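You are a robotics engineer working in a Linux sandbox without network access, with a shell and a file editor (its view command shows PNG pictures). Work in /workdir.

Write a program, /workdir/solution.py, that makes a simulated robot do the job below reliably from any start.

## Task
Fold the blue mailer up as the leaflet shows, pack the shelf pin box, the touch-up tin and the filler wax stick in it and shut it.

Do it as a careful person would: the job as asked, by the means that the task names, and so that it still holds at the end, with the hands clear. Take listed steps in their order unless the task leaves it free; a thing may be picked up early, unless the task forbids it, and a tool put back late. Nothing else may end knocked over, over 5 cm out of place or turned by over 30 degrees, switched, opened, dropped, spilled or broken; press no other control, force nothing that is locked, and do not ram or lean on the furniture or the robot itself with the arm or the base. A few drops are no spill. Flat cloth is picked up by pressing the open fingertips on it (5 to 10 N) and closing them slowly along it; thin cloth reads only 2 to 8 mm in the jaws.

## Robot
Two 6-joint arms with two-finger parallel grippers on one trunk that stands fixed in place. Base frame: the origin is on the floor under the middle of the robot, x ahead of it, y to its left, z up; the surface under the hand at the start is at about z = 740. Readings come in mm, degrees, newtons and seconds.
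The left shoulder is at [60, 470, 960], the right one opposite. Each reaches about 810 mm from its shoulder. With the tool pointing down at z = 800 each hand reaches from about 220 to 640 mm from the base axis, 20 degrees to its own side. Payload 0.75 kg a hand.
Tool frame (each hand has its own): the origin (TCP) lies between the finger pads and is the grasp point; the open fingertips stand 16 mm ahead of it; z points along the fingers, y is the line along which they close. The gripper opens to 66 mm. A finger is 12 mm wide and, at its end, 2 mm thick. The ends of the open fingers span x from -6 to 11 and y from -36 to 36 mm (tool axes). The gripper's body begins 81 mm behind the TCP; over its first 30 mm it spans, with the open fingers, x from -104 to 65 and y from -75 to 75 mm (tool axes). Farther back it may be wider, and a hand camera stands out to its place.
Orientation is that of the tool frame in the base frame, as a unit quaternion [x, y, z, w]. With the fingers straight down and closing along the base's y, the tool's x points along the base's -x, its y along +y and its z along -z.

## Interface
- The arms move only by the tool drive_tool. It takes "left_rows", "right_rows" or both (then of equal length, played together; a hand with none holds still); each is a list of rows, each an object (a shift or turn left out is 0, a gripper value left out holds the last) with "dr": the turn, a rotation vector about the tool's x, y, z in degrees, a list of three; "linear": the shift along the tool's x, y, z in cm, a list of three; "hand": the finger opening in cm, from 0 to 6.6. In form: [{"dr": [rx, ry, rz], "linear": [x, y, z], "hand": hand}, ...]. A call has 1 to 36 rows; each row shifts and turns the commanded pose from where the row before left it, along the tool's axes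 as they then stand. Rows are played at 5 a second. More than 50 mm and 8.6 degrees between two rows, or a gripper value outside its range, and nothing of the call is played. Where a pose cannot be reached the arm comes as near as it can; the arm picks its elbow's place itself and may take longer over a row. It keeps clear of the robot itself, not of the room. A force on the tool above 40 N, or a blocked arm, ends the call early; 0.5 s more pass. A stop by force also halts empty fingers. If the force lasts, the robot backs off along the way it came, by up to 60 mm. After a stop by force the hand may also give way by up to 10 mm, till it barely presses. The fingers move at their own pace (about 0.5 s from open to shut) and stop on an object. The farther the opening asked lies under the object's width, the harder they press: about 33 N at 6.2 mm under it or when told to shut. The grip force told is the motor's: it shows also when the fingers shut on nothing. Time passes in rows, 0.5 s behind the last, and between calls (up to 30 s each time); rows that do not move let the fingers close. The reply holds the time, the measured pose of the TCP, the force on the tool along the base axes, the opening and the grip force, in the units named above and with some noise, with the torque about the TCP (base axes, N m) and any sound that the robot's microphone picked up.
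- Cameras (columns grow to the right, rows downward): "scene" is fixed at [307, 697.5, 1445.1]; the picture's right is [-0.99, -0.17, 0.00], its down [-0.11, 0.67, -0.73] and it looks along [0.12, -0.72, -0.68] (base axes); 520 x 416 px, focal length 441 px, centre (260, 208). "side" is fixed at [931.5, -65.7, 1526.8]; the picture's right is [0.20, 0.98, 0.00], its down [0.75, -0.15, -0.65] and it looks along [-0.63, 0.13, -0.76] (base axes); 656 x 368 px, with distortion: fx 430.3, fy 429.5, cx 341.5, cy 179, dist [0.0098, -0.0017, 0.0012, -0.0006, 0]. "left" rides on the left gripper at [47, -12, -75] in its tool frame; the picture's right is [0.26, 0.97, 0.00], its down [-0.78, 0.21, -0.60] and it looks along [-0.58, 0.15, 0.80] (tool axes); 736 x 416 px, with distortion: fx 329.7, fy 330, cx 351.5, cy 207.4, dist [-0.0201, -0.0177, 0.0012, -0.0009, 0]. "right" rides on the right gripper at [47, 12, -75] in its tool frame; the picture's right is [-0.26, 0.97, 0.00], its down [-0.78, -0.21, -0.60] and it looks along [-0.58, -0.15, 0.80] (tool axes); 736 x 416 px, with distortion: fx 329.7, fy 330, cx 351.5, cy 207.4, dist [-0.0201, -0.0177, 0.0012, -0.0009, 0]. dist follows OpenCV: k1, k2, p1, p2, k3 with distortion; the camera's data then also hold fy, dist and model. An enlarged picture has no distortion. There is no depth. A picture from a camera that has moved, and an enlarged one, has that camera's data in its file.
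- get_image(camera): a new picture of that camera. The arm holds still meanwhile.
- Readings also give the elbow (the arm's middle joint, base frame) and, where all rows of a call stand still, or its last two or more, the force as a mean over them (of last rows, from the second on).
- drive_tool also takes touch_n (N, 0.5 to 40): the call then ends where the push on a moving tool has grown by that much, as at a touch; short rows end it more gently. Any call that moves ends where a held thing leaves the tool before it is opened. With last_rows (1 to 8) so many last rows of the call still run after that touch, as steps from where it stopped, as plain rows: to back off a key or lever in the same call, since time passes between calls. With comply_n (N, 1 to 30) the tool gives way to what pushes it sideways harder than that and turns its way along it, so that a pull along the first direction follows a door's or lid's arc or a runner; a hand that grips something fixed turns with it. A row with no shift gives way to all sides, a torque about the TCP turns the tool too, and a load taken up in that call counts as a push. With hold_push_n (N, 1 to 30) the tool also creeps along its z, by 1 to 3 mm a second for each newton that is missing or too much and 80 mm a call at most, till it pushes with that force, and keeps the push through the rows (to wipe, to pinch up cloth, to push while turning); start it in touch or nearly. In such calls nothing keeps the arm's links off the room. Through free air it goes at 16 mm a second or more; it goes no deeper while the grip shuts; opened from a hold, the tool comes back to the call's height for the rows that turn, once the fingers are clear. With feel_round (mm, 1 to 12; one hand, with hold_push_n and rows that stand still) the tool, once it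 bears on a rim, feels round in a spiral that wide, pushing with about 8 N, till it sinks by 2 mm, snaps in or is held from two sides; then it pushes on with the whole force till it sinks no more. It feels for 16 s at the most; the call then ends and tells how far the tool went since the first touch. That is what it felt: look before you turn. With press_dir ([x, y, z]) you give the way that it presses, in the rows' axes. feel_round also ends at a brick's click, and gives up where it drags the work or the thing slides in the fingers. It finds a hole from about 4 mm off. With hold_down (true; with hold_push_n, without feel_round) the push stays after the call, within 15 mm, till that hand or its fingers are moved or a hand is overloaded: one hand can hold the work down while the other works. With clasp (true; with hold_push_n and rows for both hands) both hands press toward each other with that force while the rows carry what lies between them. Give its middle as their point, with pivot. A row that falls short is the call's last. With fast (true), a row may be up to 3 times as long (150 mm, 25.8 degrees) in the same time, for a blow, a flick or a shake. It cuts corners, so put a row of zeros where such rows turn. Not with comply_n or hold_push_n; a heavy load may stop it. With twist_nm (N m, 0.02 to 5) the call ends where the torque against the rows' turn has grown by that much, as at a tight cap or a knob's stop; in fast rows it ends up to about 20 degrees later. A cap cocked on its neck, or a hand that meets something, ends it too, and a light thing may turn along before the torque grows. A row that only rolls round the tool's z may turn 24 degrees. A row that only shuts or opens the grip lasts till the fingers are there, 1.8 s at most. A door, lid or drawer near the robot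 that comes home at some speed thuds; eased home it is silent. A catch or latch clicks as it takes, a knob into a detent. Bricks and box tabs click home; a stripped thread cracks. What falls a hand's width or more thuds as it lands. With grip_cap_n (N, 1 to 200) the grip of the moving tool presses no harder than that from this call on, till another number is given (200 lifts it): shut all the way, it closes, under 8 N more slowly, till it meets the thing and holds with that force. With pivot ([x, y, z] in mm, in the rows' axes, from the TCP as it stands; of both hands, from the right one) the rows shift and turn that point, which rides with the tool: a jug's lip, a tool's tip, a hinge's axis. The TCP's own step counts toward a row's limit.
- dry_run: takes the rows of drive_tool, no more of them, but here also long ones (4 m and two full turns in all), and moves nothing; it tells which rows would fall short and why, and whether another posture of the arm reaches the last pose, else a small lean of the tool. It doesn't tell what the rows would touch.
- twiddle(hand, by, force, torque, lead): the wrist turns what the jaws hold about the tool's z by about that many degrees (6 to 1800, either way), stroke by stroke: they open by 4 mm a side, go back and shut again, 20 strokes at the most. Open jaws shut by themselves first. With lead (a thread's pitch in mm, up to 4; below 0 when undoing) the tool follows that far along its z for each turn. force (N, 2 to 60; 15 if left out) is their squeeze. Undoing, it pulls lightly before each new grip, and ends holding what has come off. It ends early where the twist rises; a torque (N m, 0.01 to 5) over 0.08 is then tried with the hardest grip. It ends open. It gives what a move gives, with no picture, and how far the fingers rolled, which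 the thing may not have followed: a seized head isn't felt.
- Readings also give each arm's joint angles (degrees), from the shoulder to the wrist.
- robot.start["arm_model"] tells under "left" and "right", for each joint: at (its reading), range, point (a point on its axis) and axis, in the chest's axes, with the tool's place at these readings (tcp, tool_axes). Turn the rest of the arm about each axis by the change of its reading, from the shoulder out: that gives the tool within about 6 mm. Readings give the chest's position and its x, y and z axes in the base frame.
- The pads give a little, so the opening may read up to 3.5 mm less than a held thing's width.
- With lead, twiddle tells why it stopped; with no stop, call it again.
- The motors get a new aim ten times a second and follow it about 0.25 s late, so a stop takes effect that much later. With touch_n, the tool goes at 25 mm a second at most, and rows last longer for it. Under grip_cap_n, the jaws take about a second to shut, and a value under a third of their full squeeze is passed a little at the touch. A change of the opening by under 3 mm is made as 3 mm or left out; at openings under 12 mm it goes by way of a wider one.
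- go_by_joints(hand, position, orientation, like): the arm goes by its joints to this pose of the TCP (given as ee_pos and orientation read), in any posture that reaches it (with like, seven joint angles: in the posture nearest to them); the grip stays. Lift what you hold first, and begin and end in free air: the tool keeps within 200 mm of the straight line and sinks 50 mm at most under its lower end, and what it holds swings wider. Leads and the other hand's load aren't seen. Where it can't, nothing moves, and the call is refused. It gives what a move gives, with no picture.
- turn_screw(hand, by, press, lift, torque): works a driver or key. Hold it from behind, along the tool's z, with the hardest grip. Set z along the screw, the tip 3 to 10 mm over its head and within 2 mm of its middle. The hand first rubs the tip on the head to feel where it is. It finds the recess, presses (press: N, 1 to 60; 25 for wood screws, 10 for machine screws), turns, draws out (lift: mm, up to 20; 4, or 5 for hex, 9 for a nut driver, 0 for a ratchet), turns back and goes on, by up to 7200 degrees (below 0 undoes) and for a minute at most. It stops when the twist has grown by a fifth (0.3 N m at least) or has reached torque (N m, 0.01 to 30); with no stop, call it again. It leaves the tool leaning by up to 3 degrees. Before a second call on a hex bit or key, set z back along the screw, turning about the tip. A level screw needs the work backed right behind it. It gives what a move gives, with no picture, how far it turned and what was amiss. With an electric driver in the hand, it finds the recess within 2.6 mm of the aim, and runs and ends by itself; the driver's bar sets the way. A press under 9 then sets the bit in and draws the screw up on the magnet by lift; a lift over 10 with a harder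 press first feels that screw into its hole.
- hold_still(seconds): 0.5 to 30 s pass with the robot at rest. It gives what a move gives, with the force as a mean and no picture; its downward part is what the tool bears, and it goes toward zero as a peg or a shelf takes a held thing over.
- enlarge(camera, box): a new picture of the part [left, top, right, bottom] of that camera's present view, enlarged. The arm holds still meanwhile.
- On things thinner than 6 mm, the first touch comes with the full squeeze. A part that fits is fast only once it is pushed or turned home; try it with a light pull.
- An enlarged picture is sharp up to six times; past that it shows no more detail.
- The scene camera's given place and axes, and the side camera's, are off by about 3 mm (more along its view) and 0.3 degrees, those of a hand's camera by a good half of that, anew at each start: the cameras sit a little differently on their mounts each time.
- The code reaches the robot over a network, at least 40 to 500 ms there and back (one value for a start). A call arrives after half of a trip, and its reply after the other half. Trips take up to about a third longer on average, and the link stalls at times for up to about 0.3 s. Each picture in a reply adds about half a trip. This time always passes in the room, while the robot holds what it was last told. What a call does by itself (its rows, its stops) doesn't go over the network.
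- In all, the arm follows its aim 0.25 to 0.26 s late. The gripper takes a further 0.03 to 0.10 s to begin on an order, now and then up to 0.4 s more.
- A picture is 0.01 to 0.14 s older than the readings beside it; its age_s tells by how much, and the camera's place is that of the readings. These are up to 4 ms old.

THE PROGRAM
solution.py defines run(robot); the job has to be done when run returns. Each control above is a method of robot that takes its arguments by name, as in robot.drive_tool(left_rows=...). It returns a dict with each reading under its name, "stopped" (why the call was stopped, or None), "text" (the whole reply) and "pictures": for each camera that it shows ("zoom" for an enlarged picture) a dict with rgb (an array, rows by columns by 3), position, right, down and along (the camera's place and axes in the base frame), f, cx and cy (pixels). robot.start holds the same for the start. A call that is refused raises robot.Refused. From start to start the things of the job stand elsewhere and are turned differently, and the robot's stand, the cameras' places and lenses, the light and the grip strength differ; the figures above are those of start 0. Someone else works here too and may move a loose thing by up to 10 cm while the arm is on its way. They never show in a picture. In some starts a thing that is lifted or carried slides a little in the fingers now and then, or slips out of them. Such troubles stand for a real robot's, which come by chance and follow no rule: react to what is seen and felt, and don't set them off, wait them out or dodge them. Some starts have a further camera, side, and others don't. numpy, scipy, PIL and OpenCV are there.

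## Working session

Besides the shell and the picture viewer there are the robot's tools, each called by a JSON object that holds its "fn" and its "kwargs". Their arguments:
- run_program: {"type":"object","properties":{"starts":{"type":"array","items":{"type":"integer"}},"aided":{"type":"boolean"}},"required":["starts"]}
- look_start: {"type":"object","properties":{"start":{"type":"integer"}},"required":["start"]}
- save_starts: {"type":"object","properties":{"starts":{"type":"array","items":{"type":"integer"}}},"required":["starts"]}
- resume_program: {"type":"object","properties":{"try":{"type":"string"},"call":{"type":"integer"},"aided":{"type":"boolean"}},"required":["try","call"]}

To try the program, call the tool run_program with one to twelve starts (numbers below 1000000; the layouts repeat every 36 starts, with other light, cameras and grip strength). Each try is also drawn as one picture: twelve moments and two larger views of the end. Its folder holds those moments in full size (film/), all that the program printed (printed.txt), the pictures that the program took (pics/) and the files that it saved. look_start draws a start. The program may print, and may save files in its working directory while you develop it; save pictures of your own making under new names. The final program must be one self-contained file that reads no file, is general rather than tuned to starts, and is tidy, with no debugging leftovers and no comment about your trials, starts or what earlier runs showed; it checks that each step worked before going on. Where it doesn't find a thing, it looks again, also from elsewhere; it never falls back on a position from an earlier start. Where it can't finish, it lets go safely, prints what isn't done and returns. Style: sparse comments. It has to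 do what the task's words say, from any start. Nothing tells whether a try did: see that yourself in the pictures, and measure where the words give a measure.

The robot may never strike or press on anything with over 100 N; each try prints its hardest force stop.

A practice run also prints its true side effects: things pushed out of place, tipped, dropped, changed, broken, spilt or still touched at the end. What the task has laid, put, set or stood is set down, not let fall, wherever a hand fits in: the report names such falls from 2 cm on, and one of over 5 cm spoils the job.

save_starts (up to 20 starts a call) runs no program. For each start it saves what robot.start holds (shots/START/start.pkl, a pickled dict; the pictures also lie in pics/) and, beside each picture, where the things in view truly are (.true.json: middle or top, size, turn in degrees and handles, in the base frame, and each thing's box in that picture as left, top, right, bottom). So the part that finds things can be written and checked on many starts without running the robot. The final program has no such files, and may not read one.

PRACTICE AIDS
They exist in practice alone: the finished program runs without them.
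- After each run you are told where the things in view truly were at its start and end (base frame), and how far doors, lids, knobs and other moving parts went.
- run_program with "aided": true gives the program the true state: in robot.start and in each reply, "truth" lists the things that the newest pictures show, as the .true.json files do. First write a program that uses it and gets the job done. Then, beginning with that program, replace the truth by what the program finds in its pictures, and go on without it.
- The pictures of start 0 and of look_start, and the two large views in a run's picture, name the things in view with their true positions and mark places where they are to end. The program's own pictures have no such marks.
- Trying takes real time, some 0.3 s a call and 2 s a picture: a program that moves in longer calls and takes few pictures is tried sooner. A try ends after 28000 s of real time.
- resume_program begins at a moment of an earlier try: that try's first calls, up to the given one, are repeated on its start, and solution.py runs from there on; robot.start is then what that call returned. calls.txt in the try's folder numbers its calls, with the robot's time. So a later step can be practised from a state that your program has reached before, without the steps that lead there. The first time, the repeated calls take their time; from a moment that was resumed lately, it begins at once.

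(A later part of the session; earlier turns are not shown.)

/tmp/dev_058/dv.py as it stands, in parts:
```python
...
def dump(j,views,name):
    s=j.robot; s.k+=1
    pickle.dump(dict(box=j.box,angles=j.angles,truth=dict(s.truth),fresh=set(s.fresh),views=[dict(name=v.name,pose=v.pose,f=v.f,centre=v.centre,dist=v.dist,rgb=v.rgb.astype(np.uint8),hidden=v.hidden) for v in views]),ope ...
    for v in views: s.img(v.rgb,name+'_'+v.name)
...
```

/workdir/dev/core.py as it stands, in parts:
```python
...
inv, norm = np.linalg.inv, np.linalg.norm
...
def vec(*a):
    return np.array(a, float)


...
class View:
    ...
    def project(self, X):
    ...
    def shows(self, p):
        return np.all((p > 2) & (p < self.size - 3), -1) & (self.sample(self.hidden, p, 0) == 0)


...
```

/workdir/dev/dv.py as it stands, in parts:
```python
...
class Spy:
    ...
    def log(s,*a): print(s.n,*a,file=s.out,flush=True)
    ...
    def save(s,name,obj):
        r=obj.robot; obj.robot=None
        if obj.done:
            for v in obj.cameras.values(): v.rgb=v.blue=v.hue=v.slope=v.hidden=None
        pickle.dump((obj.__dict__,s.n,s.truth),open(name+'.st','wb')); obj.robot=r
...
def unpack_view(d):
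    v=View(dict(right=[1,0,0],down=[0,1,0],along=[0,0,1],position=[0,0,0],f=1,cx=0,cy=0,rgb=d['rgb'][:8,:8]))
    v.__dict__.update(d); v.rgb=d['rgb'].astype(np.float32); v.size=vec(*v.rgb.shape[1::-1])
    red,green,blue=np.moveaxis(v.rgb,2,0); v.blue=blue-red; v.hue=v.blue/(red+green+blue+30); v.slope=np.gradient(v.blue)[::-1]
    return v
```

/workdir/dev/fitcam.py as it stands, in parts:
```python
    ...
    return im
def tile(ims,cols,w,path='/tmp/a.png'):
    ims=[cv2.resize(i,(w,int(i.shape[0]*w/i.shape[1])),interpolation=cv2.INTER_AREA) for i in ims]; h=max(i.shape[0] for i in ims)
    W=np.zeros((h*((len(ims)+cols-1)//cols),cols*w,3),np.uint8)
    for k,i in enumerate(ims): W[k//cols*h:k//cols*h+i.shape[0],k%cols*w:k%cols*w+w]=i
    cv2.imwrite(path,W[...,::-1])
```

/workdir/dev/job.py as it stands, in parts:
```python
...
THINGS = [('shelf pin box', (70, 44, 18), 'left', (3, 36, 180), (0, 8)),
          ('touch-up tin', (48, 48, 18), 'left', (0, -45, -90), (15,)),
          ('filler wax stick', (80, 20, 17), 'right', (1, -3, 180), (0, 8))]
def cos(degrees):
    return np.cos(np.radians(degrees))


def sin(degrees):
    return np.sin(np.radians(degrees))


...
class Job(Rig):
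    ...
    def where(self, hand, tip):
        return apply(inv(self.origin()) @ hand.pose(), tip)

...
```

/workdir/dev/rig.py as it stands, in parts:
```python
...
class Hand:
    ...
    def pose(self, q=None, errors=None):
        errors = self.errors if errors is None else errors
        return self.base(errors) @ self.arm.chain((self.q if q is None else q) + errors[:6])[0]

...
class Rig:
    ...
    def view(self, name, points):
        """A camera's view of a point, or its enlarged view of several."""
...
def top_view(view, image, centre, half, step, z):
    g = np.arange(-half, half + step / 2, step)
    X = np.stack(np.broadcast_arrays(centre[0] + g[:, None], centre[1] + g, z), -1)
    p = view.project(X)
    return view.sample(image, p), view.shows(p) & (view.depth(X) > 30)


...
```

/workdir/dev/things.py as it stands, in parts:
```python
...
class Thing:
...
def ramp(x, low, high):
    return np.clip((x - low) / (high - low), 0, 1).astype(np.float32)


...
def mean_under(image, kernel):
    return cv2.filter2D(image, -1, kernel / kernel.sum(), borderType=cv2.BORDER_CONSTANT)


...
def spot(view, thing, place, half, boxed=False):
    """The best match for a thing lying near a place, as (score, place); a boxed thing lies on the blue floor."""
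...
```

```bash
cd /workdir; cat dev/rig.py
```

```text
import re
from itertools import product
from core import *

TABLE = 740.
OPEN = 66.
BENCH = cuboid(-250, 172, -620, 620, 770, 833)


class Stuck(Exception):
    """A move or a check has not gone as it should."""


def lean(azimuth, tilt, roll=0):
    """The tool tilted from straight down towards an azimuth; at roll 0 the jaws close level."""
    return rot([0, 0, 1], azimuth) @ rot([0, 1, 0], -tilt) @ np.diag([-1., 1, -1]) @ rot([0, 0, 1], roll)


def tip_at(R, point, tip=(2, 0, 16)):
    return frame(R, np.asarray(point, float) - R @ np.asarray(tip, float))


def blend(A, B, t):
    return frame(A[:3, :3] @ spin(t * rotvec(A[:3, :3].T @ B[:3, :3])), (1 - t) * A[:3, 3] + t * B[:3, 3])


def strides(A, B, mm, degrees):
    D = inv(A) @ B
    return max(1, int(np.ceil(max(norm(D[:3, 3]) / mm, np.degrees(norm(rotvec(D[:3, :3]))) / degrees))))


class Hand:
    """One arm: its calibration, and the command that makes its soft joints go where they should."""

    STIFFNESS = vec(2.7, 4, 3.9, 1, 2.5, 0.5)
    spot = vec(0, 0, 16)
    unsure = False
    PRIOR = np.r_[np.full(6, 2.5), 7, 5, 4, np.full(3, 0.003), np.full(3, 2), np.full(3, 0.003)]

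    def __init__(self, name, start):
        self.name, self.sign = name, SIGN[name]
        self.arm = Arm(start['arm_model'][name], np.array(start['chest position'], float))
        self.errors = np.zeros(18)
        self.play = np.array([vec(0.17, 1.15, 0.53, 0.3, 0.3, 0.3), vec(0, 0.17, 0.09, 0.3, 0.3, 0)])
        self.samples = []
        self.read(start)
        self.forget()

    def read(self, reply):
        self.reading = frame(Rotation.from_quat(reply[self.name + '_orientation']).as_matrix(),
                             reply[self.name + '_ee_pos'])
        self.posture = list(map(float, reply[self.name + '_joint angles']))
        self.q = self.arm.solve(self.reading, np.array(self.posture)[self.arm.used])[0]
        self.gap = reply[self.name + '_finger_gap']
        self.force = np.array(reply[self.name + '_wrist_force'], float)

    def forget(self):
        self.aim, self.drift, self.grip = self.q.copy(), np.zeros(6), self.gap + 0.01
        self.command = self.lead(self.aim, np.zeros(3))

    def base(self, errors):
        foot = frame(np.eye(3), self.arm.point[0])
        return shifted(foot, errors[6:12]) @ inv(foot)

    def pose(self, q=None, errors=None):
        errors = self.errors if errors is None else errors
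        return self.base(errors) @ self.arm.chain((self.q if q is None else q) + errors[:6])[0]

    def camera(self, q, given, errors=None):
        errors = self.errors if errors is None else errors
        return self.pose(q, errors) @ shifted(inv(self.arm.chain(q)[0]) @ given, errors[12:])

    def joints(self, P, near=None):
        q, miss = self.arm.solve(inv(self.base(self.errors)) @ P, None if near is None else near + self.errors[:6])
        q = q - self.errors[:6]
        if miss > 0.5 or q[4] < 6 or np.any(q < self.arm.range[:, 0] + 2) or np.any(q > self.arm.range[:, 1] - 2):
            return None
        return q

    def bearing(self, point):
        x, y = point[:2] - self.arm.point[0, :2]
        return np.degrees(np.arctan2(y, x))

    def reaches(self, *poses):
        q = None
        for P in poses:
            q = self.joints(P, q)
            if q is None:
                return False
        return True

    def parts(self, q=None, gap=None):
        q = self.q if q is None else q
        M, axes, p = self.arm.chain(q + self.errors[:6])
        parts = [apply(M, X) for X in gripper_parts(self.gap if gap is None else gap)]
        for a, b, across in ((p[5], p[4], axes[4]), (p[4], p[2], axes[2]), (p[2], p[1], axes[1]),
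                             (p[1], p[1] - [0, 0, 120], axes[1])):
            along = unit(b - a)
            link = frame(np.c_[across, np.cross(along, across), along], a)
            parts.append(apply(link, cuboid(-38, 38, -38, 38, 0, norm(b - a) + 25)))
        return [apply(self.base(self.errors), X) for X in parts]

    def lead(self, q, push):
        """Takes q as the new aim and gives the command, which leads it by friction, sag and push."""
        self.drift = np.clip(self.drift + (q - self.aim) / 0.12, -1, 1)
        self.aim, self.push = q, push
        M, axes, points = self.arm.chain(q)
        torque = np.cross(axes, apply(M, self.spot) - points) @ push / 1000
        drag, load = self.resistance(q)
        return self.arm.chain(q + self.play[0] * drag + self.play[1] * load + torque / self.STIFFNESS)[0]

    def resistance(self, q):
        load = -self.arm.weight_torque(q)
        return self.drift * np.r_[1, 0.25 + 0.1 * abs(load[1]), 1, 1, 1, 1], load

    def learn_play(self):
        lag = self.arm.solve(self.command, self.q)[0] - self.q
        self.samples.append((abs(self.drift) == 1, *self.resistance(self.q), lag))
        moved, drag, load, lag = map(np.array, zip(*self.samples))
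        for j in range(6):
            A, b = np.c_[drag[:, j], load[:, j]][moved[:, j]], lag[moved[:, j], j]
            self.play[:, j] += np.linalg.solve(A.T @ A + np.diag([2, 10]), A.T @ (b - A @ self.play[:, j]))


class Rig:
    """Both arms and the cameras."""

    def __init__(self, robot):
        self.robot = robot
        self.hands = {name: Hand(name, robot.start) for name in HANDS}
        self.left, self.right = self.hands.values()
        self.cameras = {name: View(picture) for name, picture in robot.start['pictures'].items()}
        self.fixed = [name for name in self.cameras if name not in HANDS]
        self.mounts = {name: inv(hand.reading) @ self.cameras[name].pose for name, hand in self.hands.items()}
        self.white, self.clicks = {}, 0

    def other(self, hand):
        return self.right if hand is self.left else self.left

    def call(self, name, **arguments):
        try:
            reply = getattr(self.robot, name)(**arguments)
        except self.robot.Refused as refusal:
            raise Stuck(refusal)
        if 'left_ee_pos' in reply:
            for hand in self.hands.values():
                hand.read(reply)
        self.clicks += str(reply.get('heard', '')).count('click')
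        return reply

    def play(self, tracks, carrying=False, **options):
        """tracks: for each hand a list of (joint angles, push, grip), all of one length."""
        rows, step = {hand: [] for hand in tracks}, []
        for number, steps in enumerate(zip(*tracks.values())):
            ends = {hand: (hand.command, hand.lead(q, push)) for hand, (q, push, _) in zip(tracks, steps)}
            n = max(strides(*pair, 48, 8.2) for pair in ends.values())
            step += [number] * n
            for (hand, (A, B)), (_, _, grip) in zip(ends.items(), steps):
                for k in range(n):
                    D = inv(blend(A, B, k / n)) @ blend(A, B, (k + 1) / n)
                    row = {'linear': (D[:3, 3] / 10).tolist(), 'dr': np.degrees(rotvec(D[:3, :3])).tolist()}
                    if grip != hand.grip:
                        row['hand'] = float(np.clip(grip, 0, OPEN)) / 10
                    rows[hand].append(row)
                    hand.grip = grip
                hand.command = B
        for k in range(0, len(step), 36):
            reply = self.call('drive_tool', **{h.name + '_rows': r[k:k + 36] for h, r in rows.items()}, **options)
            why = reply['stopped'] or next((key for key in reply if 'out of reach' in key), None)
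            if why:
                for hand in self.hands.values():
                    if hand in tracks:
                        hand.forget()
                    self.reset(hand)
                row = re.search(r'row (\d+).*left the tool', why)
                if carrying or not row:
                    raise Stuck(why)
                rest = step[min(k + int(row[1]), len(step) - 1)]
                return self.play({hand: steps[rest:] for hand, steps in tracks.items()}, **options)
        return reply

    def track(self, hand, poses, grip=None, push=None, speed=20):
        """Straight lines through the poses; grip and push may be given for each of them."""
        n = len(poses)
        grips = np.broadcast_to(hand.grip if grip is None else grip, n)
        pushes = np.broadcast_to(np.zeros(3) if push is None else push, (n, 3))
        q, A, g0, f0, steps = hand.aim, hand.pose(hand.aim), hand.grip, hand.push, []
        for B, g1, f1 in zip(poses, grips, pushes):
            m = max(strides(A, B, speed, min(7, speed / 3)), int(norm(f1 - f0) / 6))
            for t in np.arange(1, m + 1) / m:
                q = hand.joints(blend(A, B, t), q)
                if q is None:
                    raise Stuck('the %s hand does not reach' % hand.name)
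                steps.append((q, f0 + t * (f1 - f0), g0 + t * (g1 - g0) if np.ndim(grip) else g1))
            A, g0, f0 = B, g1, f1
        return steps

    def move(self, hand, *poses, grip=None, push=None, speed=20, **options):
        return self.play({hand: self.track(hand, poses, grip, push, speed)}, **options)

    def swing(self, hand, P, grip=None):
        """Through free air, joint by joint."""
        q = hand.joints(P)
        if q is None:
            raise Stuck('the %s hand does not reach' % hand.name)
        n = int(max(strides(hand.pose(hand.aim), P, 35, 7), abs(q - hand.aim).max() / 7)) + 1
        t = np.r_[np.arange(1, n) / n, 1 - 0.3 / n, 1]
        grip = hand.grip if grip is None else grip
        self.play({hand: [(hand.aim + s * (q - hand.aim), np.zeros(3), grip) for s in t]})
        if norm((hand.pose() - P)[:3, 3]) > 8: self.robot.log('OFF', hand.name, (hand.pose() - P)[:3, 3])

    def reset(self, hand):
        """Gives the hand's command anew, since a stop changes it by an unknown amount."""
        try:
            reply = self.call('go_by_joints', hand=hand.name, position=hand.command[:3, 3].tolist(), like=hand.posture,
                              orientation=Rotation.from_matrix(hand.command[:3, :3]).as_quat().tolist())
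            hand.unsure = bool(reply['stopped'])
        except Stuck:
            hand.unsure = True
        if hand.unsure:
            hand.command = hand.reading

    def mask(self, view, name, target):
        far = view.depth(target) + 60
        parts = [X for hand in self.hands.values() for k, X in enumerate(hand.parts())
                 if view.depth(X).min() < far and (hand.name != name or k < 2)]
        if name in self.fixed and view.pose[0, 3] < 172:
            parts.append(BENCH)
        view.hide(parts, 3)
        view.name = name
        return view

    def view(self, name, points):
        """A camera's view of a point, or its enlarged view of several."""
        camera, hand = self.cameras[name], self.hands.get(name)
        if np.ndim(points) == 1:
            picture = self.call('get_image', camera=name)['pictures'][name]
        else:
            if hand:
                camera.pose = hand.pose() @ self.mounts[name]
            p = camera.project(points)
            low, high = np.clip(p.min(0), 0, camera.size), np.clip(p.max(0), 0, camera.size)
            if np.any(high - low < 20):
                return None
            picture = self.call('enlarge', camera=name, box=[int(v) for v in (*low, *high)])['pictures']['zoom']
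        view = View(picture, self.white.get(name, 1))
        if hand:
            view.q, view.given = hand.q.copy(), view.pose
        view.pose = hand.camera(view.q, view.given) if hand else camera.pose.copy()
        return self.mask(view, name, np.mean(np.atleast_2d(points), 0))


# ---------------------------------------------------------------- finding and following the blank

def top_view(view, image, centre, half, step, z):
    g = np.arange(-half, half + step / 2, step)
    X = np.stack(np.broadcast_arrays(centre[0] + g[:, None], centre[1] + g, z), -1)
    p = view.project(X)
    return view.sample(image, p), view.shows(p) & (view.depth(X) > 30)


def search_blank(views):
    """The flat blank's place and turn, roughly, and how well it matches (1 at best)."""
    step, half, reach, centre = 5, 650, 300, (400, 50)
    vote = weight = 0
    for view in views:
        hue, seen = top_view(view, view.hue, centre, half, step, TABLE + 3)
        vote, weight = vote + seen * np.clip((hue - 0.12) / 0.05, -1, 1), weight + seen
    vote = (vote / np.maximum(weight, 1)).astype(np.float32)
    best = (-np.inf, None)
    for yaw in range(-180, 180, 3):
        shape = np.zeros((2 * reach // step + 1,) * 2, np.uint8)
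        for outline in BLANK.outline:
            p = (outline @ rot([0, 0, 1], yaw)[:2, :2].T + reach) / step
            cv2.fillPoly(shape, [np.round(p[:, ::-1] * 16).astype(np.int32)], 1, shift=4)
        template = 2. * shape - cv2.dilate(shape, np.ones((9, 9), np.uint8))
        score = cv2.matchTemplate(vote, template.astype(np.float32), cv2.TM_CCORR) / abs(template).sum()
        i, j = np.unravel_index(score.argmax(), score.shape)
        if score[i, j] > best[0]:
            best = score[i, j], vec(*(vec(i, j) * step + centre + reach - half), TABLE, yaw)
    return best[1], best[0]


def table_colour(view, box):
    """The table's colour beside the flat blank, at a brightness of 1."""
    x, y = np.meshgrid(np.arange(210, 680, 10), np.arange(-500, 550, 10))
    X = np.stack([x, y, np.full(x.shape, TABLE)], -1)
    u, v, _ = np.moveaxis(apply(inv(placed(box)), X), -1, 0)
    p = view.project(X)
    p = p[view.shows(p) & (view.depth(X) > 30) & (abs(v) > np.interp(u, [60, 70, 230, 240], [235, 155, 155, 90]))]
    colour = np.array([np.median(view.sample(view.rgb[..., k], p)) if len(p) > 30 else 1 for k in range(3)])
    return np.clip(colour / colour.mean(), 0.8, 1.2)


class Fit:
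    """Fits the box's pose, its hinge angles and the cameras' poses to the blue edges in some views."""

    def __init__(self, views, pose, angles, pose_sd, angle_sd, camera_sd, reaches):
        n = len(angles)
        sd = np.r_[pose_sd, pose_sd, 0, pose_sd / 3, angle_sd, np.tile(np.repeat(camera_sd, 3), len(views))]
        prior = np.diag(1 / np.maximum(sd, 1e-5) ** 2)
        cameras, x = [view.pose for view in views], np.zeros(len(sd))
        for reach in reaches:
            F = BLANK.frames(pose + x[:4], angles + x[4:4 + n])
            axes = np.einsum('nij,nj->ni', F[:, :3, :3], BLANK.axis)
            pivots = np.einsum('nij,nj->ni', F[:, :3, :3], BLANK.pivot) + F[:, :3, 3]
            axes[0], pivots[0] = (0, 0, 1), F[0, :3, 3]
            J, d, found, panels, scale = [], [], [], [], []
            for k, view in enumerate(views):
                X, p, normal, panel = edge_points(view, F)
                px = float(np.clip(reach * view.f[0] / norm(F[0, :3, 3] - view.pose[:3, 3]), 2.5, 45))
                offset, ok = find_edges(view, p, normal, px)
                g = edge_gradient(view, X, p, normal)
                turns = np.einsum('nji,ni->nj', np.cross(axes, X[:, None] - pivots), g) * np.radians(1)
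                turns *= BLANK.moved_by[panel]
                rows = np.zeros((len(X), len(sd)))
                rows[:, :3], rows[:, 3], rows[:, 5:4 + n] = g, turns[:, 0], turns[:, 1:]
                rows[:, 4 + n + 6 * k:10 + n + 6 * k] = -np.c_[g, np.cross(X - view.pose[:3, 3], g)]
                for store, part in zip((J, d, found, panels, scale), (rows, offset, ok, panel, np.full(len(X), px))):
                    store.append(part)
            J, d, found, panels, scale = map(np.concatenate, (J, d, found, panels, scale))
            dx = np.zeros(len(sd))
            for share in (1, 0.6, 0.35, 0.35):
                w = found / (1 + ((d - J @ dx) / (share * scale)) ** 2) ** 2 / np.maximum(1, scale / 3) ** 2
                self.information = J.T @ (J * w[:, None])
                dx = np.linalg.solve(self.information + prior, J.T @ (w * d) - prior @ x)
            x += dx
            for view, camera, twist in zip(views, cameras, x[4 + n:].reshape(-1, 6)):
                view.pose = shifted(camera, twist)
        self.pose, self.angles = pose + x[:4], angles + x[4:4 + n]
        self.matched = np.bincount(panels[found & (abs(d - J @ dx) < 0.5 * scale)], minlength=n)
        self.expected = np.bincount(panels, minlength=n)
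        self.share = self.matched.sum() / max(self.expected.sum(), 1)


class Match:
    """Scores a shape of the blank by the blue areas and blue edges that it explains in some views."""

    def __init__(self, views, centre):
        self.views, self.maps = views, []
        for view in views:
            scale = view.f[0] / norm(centre - view.pose[:3, 3])
            vote = np.clip((view.hue - 0.11) / 0.06, -1, 1) * (view.hidden == 0) / scale ** 2
            size = np.hypot(*view.slope)
            n = -np.stack(view.slope, -1) / (size[..., None] + 1e-6)
            p = np.argwhere(size > 2.5)[:, ::-1]
            n = n[p[:, 1], p[:, 0]]
            inner = view.sample(view.hue, p - 2.5 * n)
            outer = np.minimum(*[view.sample(view.hue, p + s * n) for s in (1, 2)])
            edge = (inner > 0.1) & (outer < 0.75 * inner)
            edge &= size[p[:, 1], p[:, 0]] >= np.maximum(view.sample(size, p + n), view.sample(size, p - n))
            near = []
            for angle in np.arange(16) * np.pi / 8:
                x, y = p[edge & (n @ (np.cos(angle), np.sin(angle)) > 0.92)].T
                free = np.ones(size.shape, np.uint8)
                free[y, x] = 0
                near.append(np.exp(-0.5 * (cv2.distanceTransform(free, cv2.DIST_L2, 3) / (0.7 + 1.6 * scale)) ** 2))
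            self.maps.append((vote.astype(np.float32), np.array(near)))

    def areas(self, F):
        total = 0
        for view, (vote, _) in zip(self.views, self.maps):
            shape = np.zeros(vote.shape, np.uint8)
            for M, corners in zip(F, BLANK.corners):
                cv2.fillConvexPoly(shape, cv2.convexHull(np.int32(8 * view.project(apply(M, corners)))), 1, shift=3)
            total += vote[shape > 0].sum()
        return total

    def edges(self, F):
        total = 0
        for view, (_, near) in zip(self.views, self.maps):
            _, p, n, _ = edge_points(view, F)
            x, y = np.round(p).astype(int).T
            total += np.sum(near[np.round(np.arctan2(n[:, 1], n[:, 0]) * 8 / np.pi).astype(int) % 16, y, x] - 0.4)
        return total

    def score(self, pose, angles):
        F = BLANK.frames(pose, angles)
        if min(apply(M, corners)[:, 2].min() for M, corners in zip(F, BLANK.corners)) < TABLE - 8:
            return -np.inf
        return self.areas(F) / 60 + self.edges(F)

    def shift(self, pose, angles):
        """The pose at which the shape covers the most blue."""
        best = self.areas(BLANK.frames(pose, angles))
        for step in (40, 20, 10, 5, 3):
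            for _ in range(5):
                tries = [pose + s * step * way for s in (1, -1) for way in np.diag([1, 1, 0, 0.3])[[0, 1, 3]]]
                areas = [self.areas(BLANK.frames(p, angles)) for p in tries]
                if max(areas) <= best:
                    break
                best, pose = max(areas), tries[np.argmax(areas)]
        return pose

    def scan(self, pose, angles, expected, earlier):
        """The angles that fit best when those of the expected hinges are tried over their whole range."""
        def value(a):
            return self.score(pose, a) - sum(min(abs(a[i] - e) / 4, 6) for i, e in expected.items())

        each = np.eye(len(angles))
        ways = [(i, each[i]) for i in sorted(expected)]
        ways += [(i, each[i] - each[BLANK.parent[i]]) for i in expected
                 if BLANK.parent[i] in expected and BLANK.axis[i] @ BLANK.axis[BLANK.parent[i]] > 0]
        for _ in range(3):
            before = angles
            for i, way in ways:
                low = -90 if BLANK.names[i] == 'lid' else -50 if 'ear' in BLANK.names[i] else -12
                tries = np.arange(low, max(expected[i], earlier[i]) + 27, 4)
                angles = max([angles] + [angles + (a - angles[i]) * way for a in tries], key=value)
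            if len(ways) == 1 or abs(angles - before).max() < 5:
                break
        return angles


FLAT = np.zeros(len(BLANK.names))


def locate_camera(view, pose, camera_sd):
    fit = Fit([view], pose, FLAT, 0, FLAT, camera_sd, (25, 20, 14, 10, 7, 5, 3, 2, 2, 2))
    return fit.information[-6:, -6:] if fit.matched.sum() > 70 and fit.share > 0.55 else None


def calibrate(hand, sightings):
    """Joint offsets and the places of the arm's foot and camera, from views of the flat blank."""
    def misses(errors):
        rows = []
        for view, _ in sightings:
            C = hand.camera(view.q, view.given, errors)
            rows.append(np.r_[C[:3, 3] - view.pose[:3, 3], rotvec(C[:3, :3] @ view.pose[:3, :3].T)])
        return np.array(rows)

    floor = np.diag(np.repeat([0.25, 0.001], 3) ** 2)
    weights = np.array([inv(inv(H + np.diag(np.repeat([1e-4, 1], 3))) + floor) for _, H in sightings])
    trust = np.ones(len(sightings))
    for _ in range(5):
        r = misses(hand.errors)
        J = np.stack([(misses(hand.errors + 0.01 * e) - r) / 0.01 for e in np.diag(hand.PRIOR)], -1)
        A = np.einsum('n,nia,nij->naj', trust, J, weights)
        step = np.linalg.solve(np.einsum('naj,njb->ab', A, J) + np.eye(18),
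                               -np.einsum('naj,nj->a', A, r) - hand.errors / hand.PRIOR)
        hand.errors = hand.errors + step * hand.PRIOR
        r = r + J @ step
        trust = 1 / (1 + np.einsum('ni,nij,nj->n', r, weights, r) / 40)
```

```bash
cd /workdir; cat > /tmp/sheet.py <<'E'
import sys, cv2, numpy as np
d=sys.argv[1]; names=sys.argv[2].split(','); cols=int(sys.argv[3]); w=int(sys.argv[4]); ims=[]
import glob
for n in names:
    f=glob.glob(f'{d}/pics/{n}_*.png')[0]; im=cv2.imread(f); im=cv2.resize(im,(w,int(w*im.shape[0]/im.shape[1])),interpolation=cv2.INTER_AREA); cv2.putText(im,f.split('/')[-1][:-4],(3,12),0,0.45,(0,255,255)); ims.append(im)
h=max(i.shape[0] for i in ims); W=np.zeros((h*((len(ims)+cols-1)//cols),cols*w,3),np.uint8)
for k,i in enumerate(ims): W[k//cols*h:k//cols*h+i.shape[0],k%cols*w:k%cols*w+w]=i
cv2.imwrite('/tmp/a.png',W)
E
cp /tmp/sheet.py dev/pics.py; python3 dev/pics.py runs/090_start78 145,151,157,159,161,166,196,198,200 3 520
```

```text
(no output)
```

View /tmp/a.png

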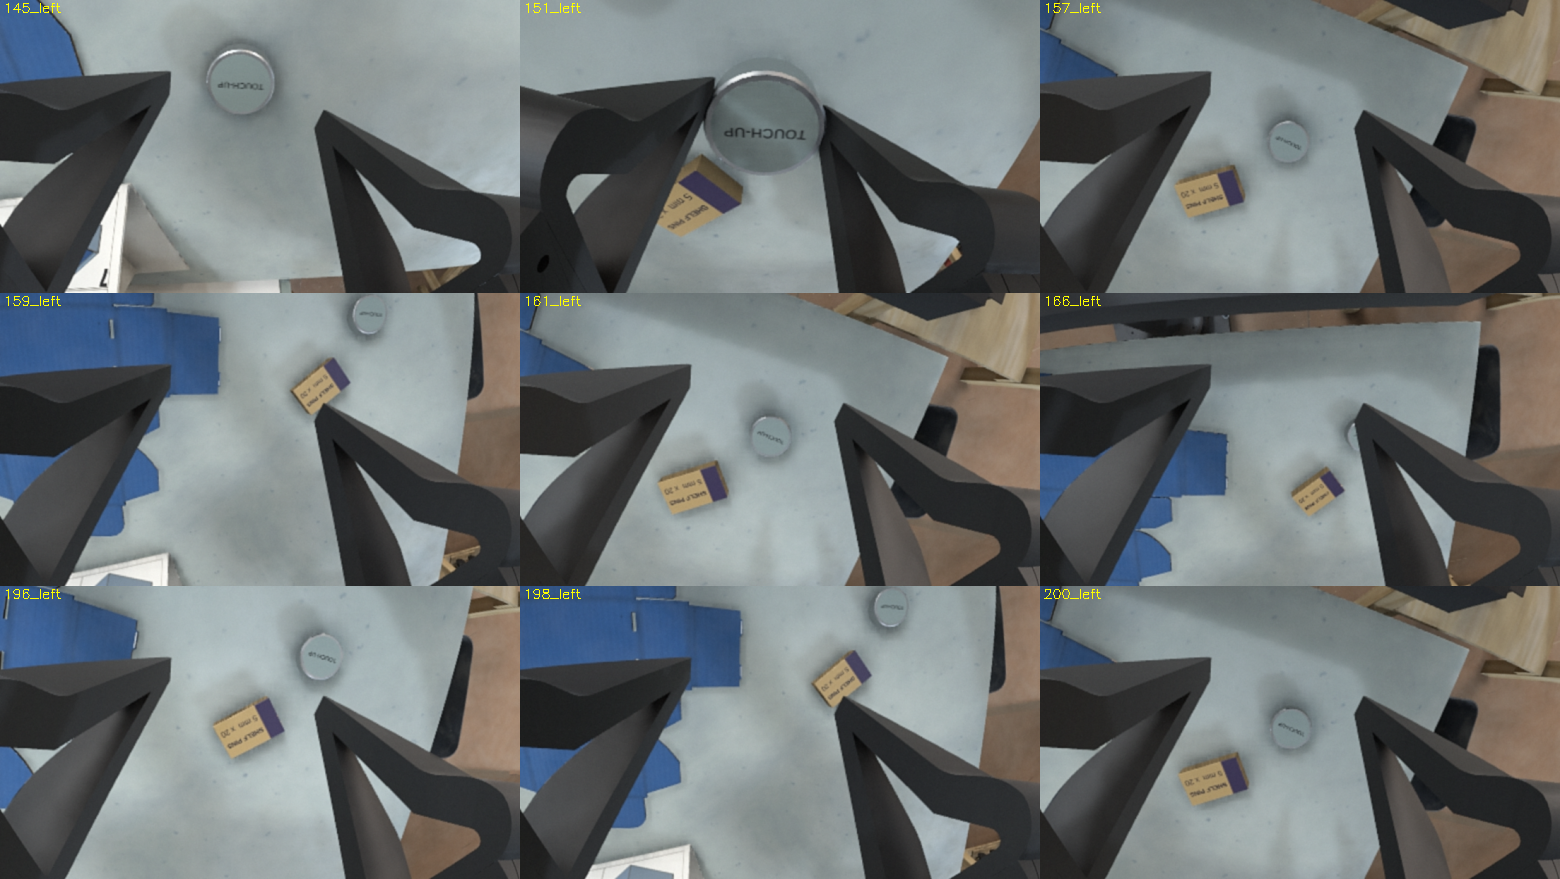

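```bash
cd /workdir; grep -n "class View" -A62 dev/core.py; cat runs/090_start78/pics/157_left.json
```

```text
216:class View:
217-    def __init__(self, picture, white=1):
218-        U, _, V = np.linalg.svd(np.array([picture[k] for k in ('right', 'down', 'along')], float).T)
219-        self.pose = frame(U @ V, picture['position'])
220-        self.f = vec(picture['f'], picture.get('fy', picture['f']))
221-        self.centre = vec(picture['cx'], picture['cy']) - 0.5
222-        self.dist = np.array(picture.get('dist', np.zeros(5)), float)
223-        self.rgb = gaussian_filter(np.float32(picture['rgb'] / np.asarray(white)), (0.7, 0.7, 0))
224-        self.size = vec(*self.rgb.shape[1::-1])
225-        red, green, blue = np.moveaxis(self.rgb, 2, 0)
226-        self.blue = blue - red
227-        self.hue = self.blue / (red + green + blue + 30)
228-        self.slope = np.gradient(self.blue)[::-1]
229-        self.hidden = np.zeros(self.blue.shape, np.uint8)
230-
231-    def project(self, X):
232-        c = (X - self.pose[:3, 3]) @ self.pose[:3, :3]
233-        p = np.clip(c[..., :2] / np.maximum(c[..., 2:], 1), -40, 40)
234-        k1, k2, p1, p2, _ = self.dist
235-        x, y = p[..., 0], p[..., 1]
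236-        r2 = np.minimum(x * x + y * y, 2.2)
237-        k = 1 + k1 * r2 + k2 * r2 * r2
238-        p = np.stack([x * k + 2 * p1 * x * y + p2 * (r2 + 2 * x * x),
239-                      y * k + 2 * p2 * x * y + p1 * (r2 + 2 * y * y)], -1)
240-        return p * self.f + self.centre
241-
242-    def depth(self, X):
243-        return (X - self.pose[:3, 3]) @ self.pose[:3, 2]
244-
245-    def sample(self, image, p, order=1):
246-        return map_coordinates(image, [p[..., 1], p[..., 0]], order=order, mode='nearest')
247-
248-    def hide(self, parts, margin):
249-        mask = np.zeros_like(self.hidden)
250-        for X in parts:
251-            d = self.depth(X) - 8
252-            front, behind = X[d > 0], X[d <= 0]
253-            if len(front):
254-                s = (d[d > 0, None] / (d[d > 0, None] - d[d <= 0]))[..., None]
255-                X = np.vstack([front, (front[:, None] * (1 - s) + behind * s).reshape(-1, 3)])
256-                cv2.fillConvexPoly(mask, cv2.convexHull(self.project(X).astype(np.int32)), 1)
257-        self.hidden |= cv2.dilate(mask, np.ones((2 * margin + 1,) * 2, np.uint8))
258-
259-    def shows(self, p):
260-        return np.all((p > 2) & (p < self.size - 3), -1) & (self.sample(self.hidden, p, 0) == 0)
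261-
262-
263-def edge_points(view, F, panels=None):
264-    """The blank's edges that should show as blue against something else."""
265-    eye, M = view.pose[:3, 3], F[BLANK.panel]
266-    face = np.einsum('ni,ni->n', M[:, :3, 2], eye - M[:, :3, 3]) - 1.5
267-    local = np.c_[BLANK.point, np.where(face > 0, 3., 0.)]
268-    X = np.einsum('nij,nj->ni', M[:, :3, :3], local) + M[:, :3, 3]
269-    out = np.einsum('nij,nj->ni', M[:, :3, :2], BLANK.out)
270-    p, dist = view.project(X), norm(eye - X, axis=1)
271-    along = view.project(X + np.cross(M[:, :3, 2], out)) - p
272-    n = np.c_[along[:, 1], -along[:, 0]] / (norm(along, axis=1)[:, None] + 1e-9)
273-    n *= np.sign(np.sum(n * (view.project(X + out) - p), 1))[:, None]
274-    keep = view.shows(p) & (view.depth(X) > 30) & (abs(face) > 0.15 * dist)
275-    keep = np.flatnonzero(keep if panels is None else keep & panels[BLANK.panel])
276-    X, out, p, n, dist, panel = X[keep], out[keep], p[keep], n[keep], dist[keep], BLANK.panel[keep]
277-    own = (panel, np.arange(len(X)))
278-    t = BLANK.hits(F, eye, X - out)
{"position": [282.5, 441.6, 1010.9], "right": [-0.3273, 0.9413, 0.082], "down": [0.9138, 0.2933, 0.281], "along": [0.2405, 0.1669, -0.9562], "f": 329.7, "cx": 351.5, "cy": 207.4, "fy": 330.0, "dist": [-0.0201, -0.0177, 0.0012, -0.0009, 0], "model": "radial", "age_s": 0.014}
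```

```bash
cd /workdir; cat > /tmp/t6.py <<'E'
import sys,glob,json; sys.path.insert(0,'/workdir/dev')
from dv import *
from things import *
from job import THINGS
T=[Thing(*r) for r in THINGS]
def load(f):
    d=json.load(open(f[:-4]+'.json')); d['rgb']=np.array(Image.open(f).convert('RGB')); return View(d)
ims=[]
for n in (145,157,159,161,196,198,200):
    v=load(f'runs/090_start78/pics/{n}_left.png')
    place=vec(341,485,740,0) if n>150 else vec(561,285,740,0)
    s,p=spot(v,T[1],place,120); s2,p2=spot(v,T[1],p,50)
    print(n,round(s,2),p,round(s2,2),p2)
    im=np.stack([top_view(v,v.rgb[...,k],p2,40,0.33,758)[0] for k in range(3)],-1).clip(0,255).astype(np.uint8).copy()
    c=im.shape[0]//2
    for r in (24.3,): 
        for a in range(0,360,20): cv2.circle(im,(int(c+r/0.33*np.cos(np.radians(a))),int(c+r/0.33*np.sin(np.radians(a)))),1,(255,0,0),-1)
    ims.append(im)
Image.fromarray(np.hstack(ims)).save('/tmp/a.png')
E
python3 /tmp/t6.py; ls runs/*/i*.pkl | wc -l
```

```text
145 0.63 [559.5 283.5 740.    0. ] 0.66 [559.5 283.5 740.    0. ]
157 0.47 [342.5 482.  740.    0. ] 0.49 [342.5 482.  740.    0. ]
159 0.4 [339.5 476.  740.    0. ] 0.43 [340.5 477.  740.    0. ]
161 0.44 [342.5 483.5 740.    0. ] 0.46 [342.5 483.5 740.    0. ]
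196 0.57 [341. 482. 740.   0.] 0.61 [341. 482. 740.   0.]
198 0.43 [339.5 476.  740.    0. ] 0.42 [339.5 476.  740.    0. ]
200 0.41 [342.5 483.5 740.    0. ] 0.4 [342.5 483.5 740.    0. ]
943
```

View /tmp/a.png

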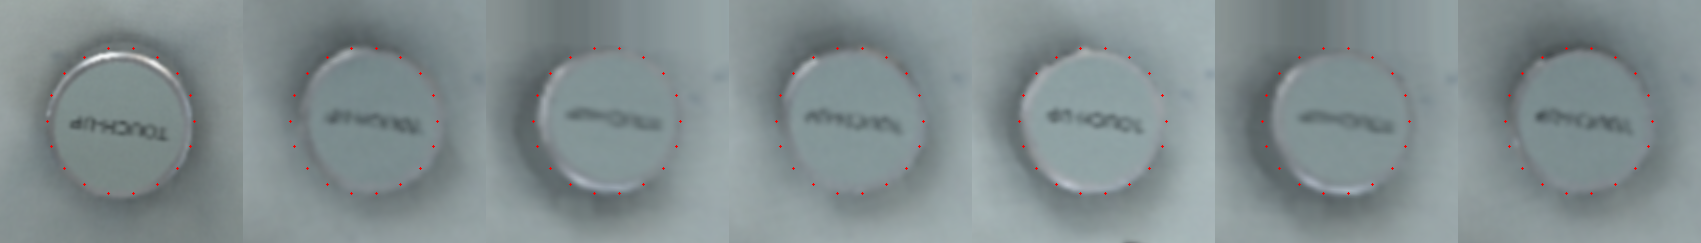

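```bash
cd /workdir; nproc; cat > /tmp/t7.py <<'E'
import sys,glob,json; sys.path.insert(0,'/workdir/dev')
from dv import *
from things import *
from job import THINGS
from multiprocessing import Pool
def load(f):
    d=json.load(open(f[:-4]+'.json')); d['rgb']=np.array(Image.open(f).convert('RGB')); return View(d)
def maps(view,place,half,step):
    red, green, blue = np.moveaxis(np.log(view.rgb + 10), 2, 0)
    values, seen = top_view(view, (red+green+blue)/3, place, half, step, place[2] + 18)
    raw=np.where(seen, values, np.nan)
    level = cv2.GaussianBlur(raw, (0, 0), 0.8 / step)
    gx, gy = np.nan_to_num(np.gradient(level, step))
    size = np.hypot(gx, gy) + 1e-9
    def edge(radius, sign, angle):
        facing = np.maximum(sign * (gx * np.cos(angle) + gy * np.sin(angle)) / size, 0)
        M = np.float32([[1, 0, -radius * np.sin(angle) / step], [0, 1, -radius * np.cos(angle) / step]])
        return cv2.warpAffine(facing ** 8 * size / np.hypot(size, 0.005), M, level.shape)
    A=np.arange(32) * np.pi / 16
    E=lambda r,s: sum(edge(r,s,a) for a in A)/32
    L=np.nan_to_num(level,nan=np.nanmedian(level)).astype(np.float32)
    k=np.ones((int(9/step)|1,)*2,np.uint8)
    hat=cv2.morphologyEx(L,cv2.MORPH_BLACKHAT,k)
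    ink=ramp(hat,0.04,0.12)
    g=np.arange(-(40//step),40//step+1)*step; r=np.hypot(*np.meshgrid(g,g))
    disc=lambda a,b:((r>=a)&(r<b)).astype(np.float32)
    return dict(o=E(24.3,-1),o2=E(23.3,-1),i=E(21,1),h=E(33,1),h2=E(38,1),ink=mean_under(ink,disc(0,8)),ink2=mean_under(ink,disc(17,21)),ring=mean_under(L,disc(15,21))-mean_under(L,disc(26,30)),ring2=mean_under(L,disc(36,40))-mean_under(L,disc(26,30)))
def one(job):
    if isinstance(job,str):
        d=pickle.load(open(job,'rb'))
        if 'tin' not in d['thing'] or not d['truth']: return None
        v=unpack_view(d['views'][0]); c=vec(*d['truth']['centre'][:2],740 if d['truth']['centre'][2]<751 else 743,0); name=job+' '+v.name
        if d['truth']['centre'][2]>756: return None
    else:
        name,c=job; v=load(name)
    if not v.shows(v.project(c[:3]+[0,0,18])[None])[0]: vis=False
    else: vis=True
    m=maps(v,c,210,1.5)
    return name,c,vis,norm(v.pose[:3,3]-c[:3])/v.f[0],{k:x.astype(np.float16) for k,x in m.items()}
jobs=sorted(glob.glob('runs/*/i*.pkl'))+[(f'runs/090_start78/pics/{n}_left.png',vec(341,483,740,0)) for n in (157,159,161,196,198,200)]
with Pool(4) as p: R=[r for r in p.map(one,jobs,8) if r]
pickle.dump(R,open('/tmp/tin.pkl','wb')); print(len(R))
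E
time python3 /tmp/t7.py 2>&1 | tail -3
```

```text
2
/tmp/t7.py:21: RuntimeWarning: All-NaN slice encountered
  L=np.nan_to_num(level,nan=np.nanmedian(level)).astype(np.float32)
403
real	1m7.453s
user	2m6.778s
sys	0m3.041s
```

```bash
cd /workdir; cat > /tmp/t8.py <<'E'
import pickle,numpy as np
R=pickle.load(open('/tmp/tin.pkl','rb'))
g=np.arange(-210,210.75,1.5); r=np.hypot(*np.meshgrid(g,g))
def ev(f,label,show=False):
    pos=[];neg=[]
    for name,c,vis,res,m in R:
        m={k:np.nan_to_num(x.astype(np.float32)) for k,x in m.items()}; s=f(m)
        kind='hand' if name.endswith(('left','right','png')) else 'fixed'
        if vis and kind=='hand': pos.append((s[r<9].max(),name,res))
        neg.append((s[r>30].max(),name,kind))
    p=np.array([x[0] for x in pos]); n=np.array([x[0] for x in neg if x[2]=='hand']); n2=np.array([x[0] for x in neg if x[2]!='hand'] or [0])
    print(label,'pos',np.percentile(p,[0,1,2,5,10,50]).round(2),'78:',p[-6:].round(2),'neg',np.percentile(n,[50,90,98,100]).round(2),'fixed',n2.max().round(2),len(p),len(n))
    if show:
        print([(round(float(a),2),b[5:],round(c,2)) for a,b,c in sorted(pos)[:14]]); print([(round(float(a),2),b[5:]) for a,b,c in sorted(neg)[-8:]])
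ev(lambda m:0.7*m['o']+0.3*m['i'],'now',True)
for k in ('o','o2','i','h','h2','ink','ring','ring2'): ev(lambda m:m[k],k)
cl=lambda x,a,b:np.clip((x-a)/(b-a),0,1)
ev(lambda m:0.7*np.maximum(m['o'],m['o2'])+0.3*m['i'],'max')
ev(lambda m:0.6*m['o']+0.2*m['i']+0.2*m['h'],'h')
ev(lambda m:0.6*m['o']+0.2*m['i']+0.2*cl(m['ink']-2*m['ink2'],0,0.25),'ink')
ev(lambda m:0.5*m['o']+0.15*m['i']+0.2*m['h']+0.15*cl(m['ink']-2*m['ink2'],0,0.25),'h+ink',True)
E
python3 /tmp/t8.py
```

```text
now pos [0.3  0.39 0.4  0.45 0.51 0.76] 78: [0.45 0.41 0.45 0.57 0.42 0.42] neg [0.28 0.34 0.37 0.39] fixed 0.35 223 254
[(0.3, '067_start41/i004.pkl left', np.float64(1.12)), (0.38, '058_start12/i008.pkl left', np.float64(1.45)), (0.39, '058_start12/i071.pkl left', np.float64(1.46)), (0.4, '058_start12/i050.pkl left', np.float64(1.46)), (0.4, '058_start12/i029.pkl left', np.float64(1.45)), (0.4, '058_start12/i074.pkl left', np.float64(1.39)), (0.41, '090_start78/pics/159_left.png', np.float64(1.18)), (0.42, '090_start78/pics/198_left.png', np.float64(1.18)), (0.42, '090_start78/pics/200_left.png', np.float64(0.85)), (0.45, '058_start12/i053.pkl left', np.float64(1.39)), (0.45, '090_start78/pics/161_left.png', np.float64(0.85)), (0.45, '058_start7/i013.pkl left', np.float64(1.22)), (0.45, '090_start78/pics/157_left.png', np.float64(0.85)), (0.46, '072_start52/i048.pkl left', np.float64(0.88))]
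[(0.37, '077_start54/i058.pkl left'), (0.37, '070_start45/i043.pkl left'), (0.37, '074_start47/i041.pkl left'), (0.37, '072_start52/i054.pkl left'), (0.37, '085_start63/i029.pkl left'), (0.38, '068_start40/i019.pkl left'), (0.38, '085_start63/i040.pkl left'), (0.39, '070_start43/i057.pkl left')]
o pos [0.3  0.45 0.46 0.5  0.6  0.87] 78: [0.59 0.53 0.62 0.74 0.54 0.58] neg [0.38 0.47 0.5  0.53] fixed 0.5 223 254
o2 pos [0.29 0.45 0.46 0.5  0.63 0.84] 78: [0.65 0.63 0.68 0.81 0.69 0.72] neg [0.39 0.48 0.51 0.53] fixed 0.48 223 254
i pos [0.29 0.3  0.32 0.35 0.38 0.53] 78: [0.4  0.29 0.4  0.33 0.31 0.44] neg [0.45 0.51 0.54 0.62] fixed 0.57 223 254
h pos [0.28 0.3  0.32 0.39 0.44 0.71] 78: [0.79 0.6  0.79 0.8  0.58 0.77] neg [0.43 0.58 0.61 0.64] fixed 0.64 223 254
h2 pos [0.27 0.28 0.3  0.34 0.39 0.64] 78: [0.65 0.5  0.67 0.71 0.51 0.71] neg [0.42 0.63 0.68 0.73] fixed 0.62 223 254
ink pos [0.23 0.28 0.31 0.34 0.36 0.4 ] 78: [0.4  0.39 0.4  0.43 0.39 0.41] neg [0.72 0.85 0.88 0.91] fixed 0.92 223 254
ring pos [0.08 0.08 0.09 0.1  0.11 0.19] 78: [0.11 0.1  0.11 0.15 0.11 0.12] neg [2.5  2.59 2.62 2.69] fixed 2.62 223 254
ring2 pos [-0.06  0.03  0.05  0.08  0.11  0.18] 78: [0.17 0.17 0.17 0.18 0.18 0.17] neg [0.27 0.56 0.63 0.71] fixed 0.48 223 254
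max pos [0.3  0.39 0.4  0.47 0.54 0.76] 78: [0.49 0.47 0.49 0.62 0.51 0.51] neg [0.29 0.36 0.37 0.39] fixed 0.35 223 254
h pos [0.3  0.34 0.34 0.46 0.56 0.75] 78: [0.52 0.45 0.53 0.63 0.46 0.51] neg [0.28 0.33 0.35 0.39] fixed 0.34 223 254
ink pos [0.31 0.47 0.5  0.56 0.62 0.81] 78: [0.58 0.54 0.58 0.68 0.55 0.56] neg [0.32 0.39 0.42 0.47] fixed 0.4 223 254
h+ink pos [0.32 0.39 0.42 0.54 0.63 0.76] 78: [0.6  0.54 0.62 0.7  0.55 0.6 ] neg [0.29 0.35 0.38 0.41] fixed 0.38 223 254
[(0.32, '067_start41/i004.pkl left', np.float64(1.12)), (0.36, '058_start12/i074.pkl left', np.float64(1.39)), (0.39, '058_start12/i071.pkl left', np.float64(1.46)), (0.4, '058_start12/i053.pkl left', np.float64(1.39)), (0.41, '058_start12/i029.pkl left', np.float64(1.45)), (0.43, '058_start12/i032.pkl left', np.float64(1.39)), (0.43, '058_start12/i050.pkl left', np.float64(1.46)), (0.43, '058_start12/i008.pkl left', np.float64(1.45)), (0.47, '058_start12/i011.pkl left', np.float64(1.39)), (0.54, '058_start7/i013.pkl left', np.float64(1.22)), (0.54, '090_start78/pics/159_left.png', np.float64(1.18)), (0.54, '058_start7/i034.pkl left', np.float64(1.22)), (0.55, '090_start78/pics/198_left.png', np.float64(1.18)), (0.56, '058_start7/i077.pkl left', np.float64(1.22))]
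[(0.38, '074_start50/i004.pkl left'), (0.38, '084_start63/i056.pkl left'), (0.38, '058_start21/i083.pkl side'), (0.38, '058_start21/i060.pkl side'), (0.38, '072_start52/i054.pkl left'), (0.38, '074_start49/i004.pkl left'), (0.39, '077_start57/i049.pkl left'), (0.41, '057_start2/i017.pkl left')]
```

```bash
cd /workdir; sed -i '/^ev(lambda m:0.7\*m/,$d' /tmp/t8.py; cat >> /tmp/t8.py <<'E'
cl=lambda x,a,b:np.clip((x-a)/(b-a),0,1)
O=lambda m:(m['o']+m['o2'])/2
K=lambda m:cl(m['ink']-2*m['ink2'],0,0.25)
ev(lambda m:0.7*O(m)+0.3*m['i'],'mid')
ev(lambda m:0.6*O(m)+0.2*m['i']+0.2*m['h'],'mid h')
ev(lambda m:0.6*O(m)+0.2*m['i']+0.2*K(m),'mid ink')
ev(lambda m:0.6*O(m)+0.15*m['i']+0.1*m['h']+0.15*K(m),'mid h ink',True)
ev(lambda m:0.55*O(m)+0.15*m['i']+0.1*m['h']+0.2*K(m),'mid h ink')
ev(lambda m:(0.7*O(m)+0.15*m['i']+0.15*m['h'])*(0.7+0.45*K(m)),'prod',True)
ev(lambda m:(0.7*O(m)+0.3*m['i'])*(0.7+0.45*K(m)),'prod2')
E
python3 /tmp/t8.py
```

```text
mid pos [0.28 0.37 0.38 0.44 0.52 0.75] 78: [0.47 0.44 0.47 0.6  0.45 0.45] neg [0.28 0.35 0.37 0.38] fixed 0.34 223 254
mid h pos [0.29 0.33 0.34 0.46 0.58 0.75] 78: [0.54 0.48 0.55 0.66 0.49 0.54] neg [0.28 0.34 0.35 0.39] fixed 0.34 223 254
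mid ink pos [0.31 0.46 0.5  0.56 0.63 0.8 ] 78: [0.6  0.57 0.6  0.7  0.58 0.58] neg [0.32 0.39 0.42 0.46] fixed 0.4 223 254
mid h ink pos [0.31 0.42 0.45 0.54 0.65 0.79] 78: [0.61 0.57 0.62 0.72 0.58 0.61] neg [0.29 0.35 0.38 0.43] fixed 0.36 223 254
[(0.31, '067_start41/i004.pkl left', np.float64(1.12)), (0.39, '058_start12/i074.pkl left', np.float64(1.39)), (0.41, '058_start12/i071.pkl left', np.float64(1.46)), (0.44, '058_start12/i053.pkl left', np.float64(1.39)), (0.45, '058_start12/i029.pkl left', np.float64(1.45)), (0.45, '058_start12/i050.pkl left', np.float64(1.46)), (0.46, '058_start12/i008.pkl left', np.float64(1.45)), (0.47, '058_start12/i032.pkl left', np.float64(1.39)), (0.5, '058_start12/i011.pkl left', np.float64(1.39)), (0.52, '058_start7/i034.pkl left', np.float64(1.22)), (0.53, '058_start7/i013.pkl left', np.float64(1.22)), (0.54, '058_start7/i077.pkl left', np.float64(1.22)), (0.55, '058_start7/i055.pkl left', np.float64(1.22)), (0.57, '090_start78/pics/159_left.png', np.float64(1.18))]
[(0.38, '072_start52/i054.pkl left'), (0.38, '084_start63/i056.pkl left'), (0.38, '077_start57/i004.pkl left'), (0.39, '077_start57/i049.pkl left'), (0.39, '085_start63/i029.pkl left'), (0.4, '074_start49/i004.pkl left'), (0.4, '088_start63/i003.pkl left'), (0.43, '057_start2/i017.pkl left')]
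mid h ink pos [0.32 0.43 0.47 0.57 0.64 0.79] 78: [0.63 0.59 0.64 0.73 0.6  0.63] neg [0.32 0.38 0.41 0.46] fixed 0.4 223 254
prod pos [0.26 0.37 0.41 0.53 0.64 0.86] 78: [0.64 0.58 0.66 0.79 0.6  0.64] neg [0.23 0.28 0.32 0.38] fixed 0.29 223 254
[(0.26, '067_start41/i004.pkl left', np.float64(1.12)), (0.34, '058_start12/i074.pkl left', np.float64(1.39)), (0.36, '058_start12/i071.pkl left', np.float64(1.46)), (0.4, '058_start12/i053.pkl left', np.float64(1.39)), (0.41, '058_start12/i029.pkl left', np.float64(1.45)), (0.41, '058_start12/i050.pkl left', np.float64(1.46)), (0.42, '058_start12/i008.pkl left', np.float64(1.45)), (0.42, '058_start12/i032.pkl left', np.float64(1.39)), (0.47, '058_start12/i011.pkl left', np.float64(1.39)), (0.51, '058_start7/i034.pkl left', np.float64(1.22)), (0.52, '058_start7/i013.pkl left', np.float64(1.22)), (0.53, '058_start7/i077.pkl left', np.float64(1.22)), (0.54, '058_start7/i055.pkl left', np.float64(1.22)), (0.57, '075_start50/i002.pkl left', np.float64(0.94))]
[(0.32, '084_start63/i056.pkl left'), (0.32, '077_start57/i004.pkl left'), (0.32, '072_start52/i054.pkl left'), (0.33, '085_start63/i029.pkl left'), (0.33, '074_start49/i004.pkl left'), (0.34, '077_start57/i049.pkl left'), (0.34, '088_start63/i003.pkl left'), (0.38, '057_start2/i017.pkl left')]
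prod2 pos [0.25 0.39 0.43 0.51 0.59 0.84] 78: [0.54 0.5  0.54 0.69 0.52 0.52] neg [0.21 0.27 0.31 0.35] fixed 0.28 223 254
```

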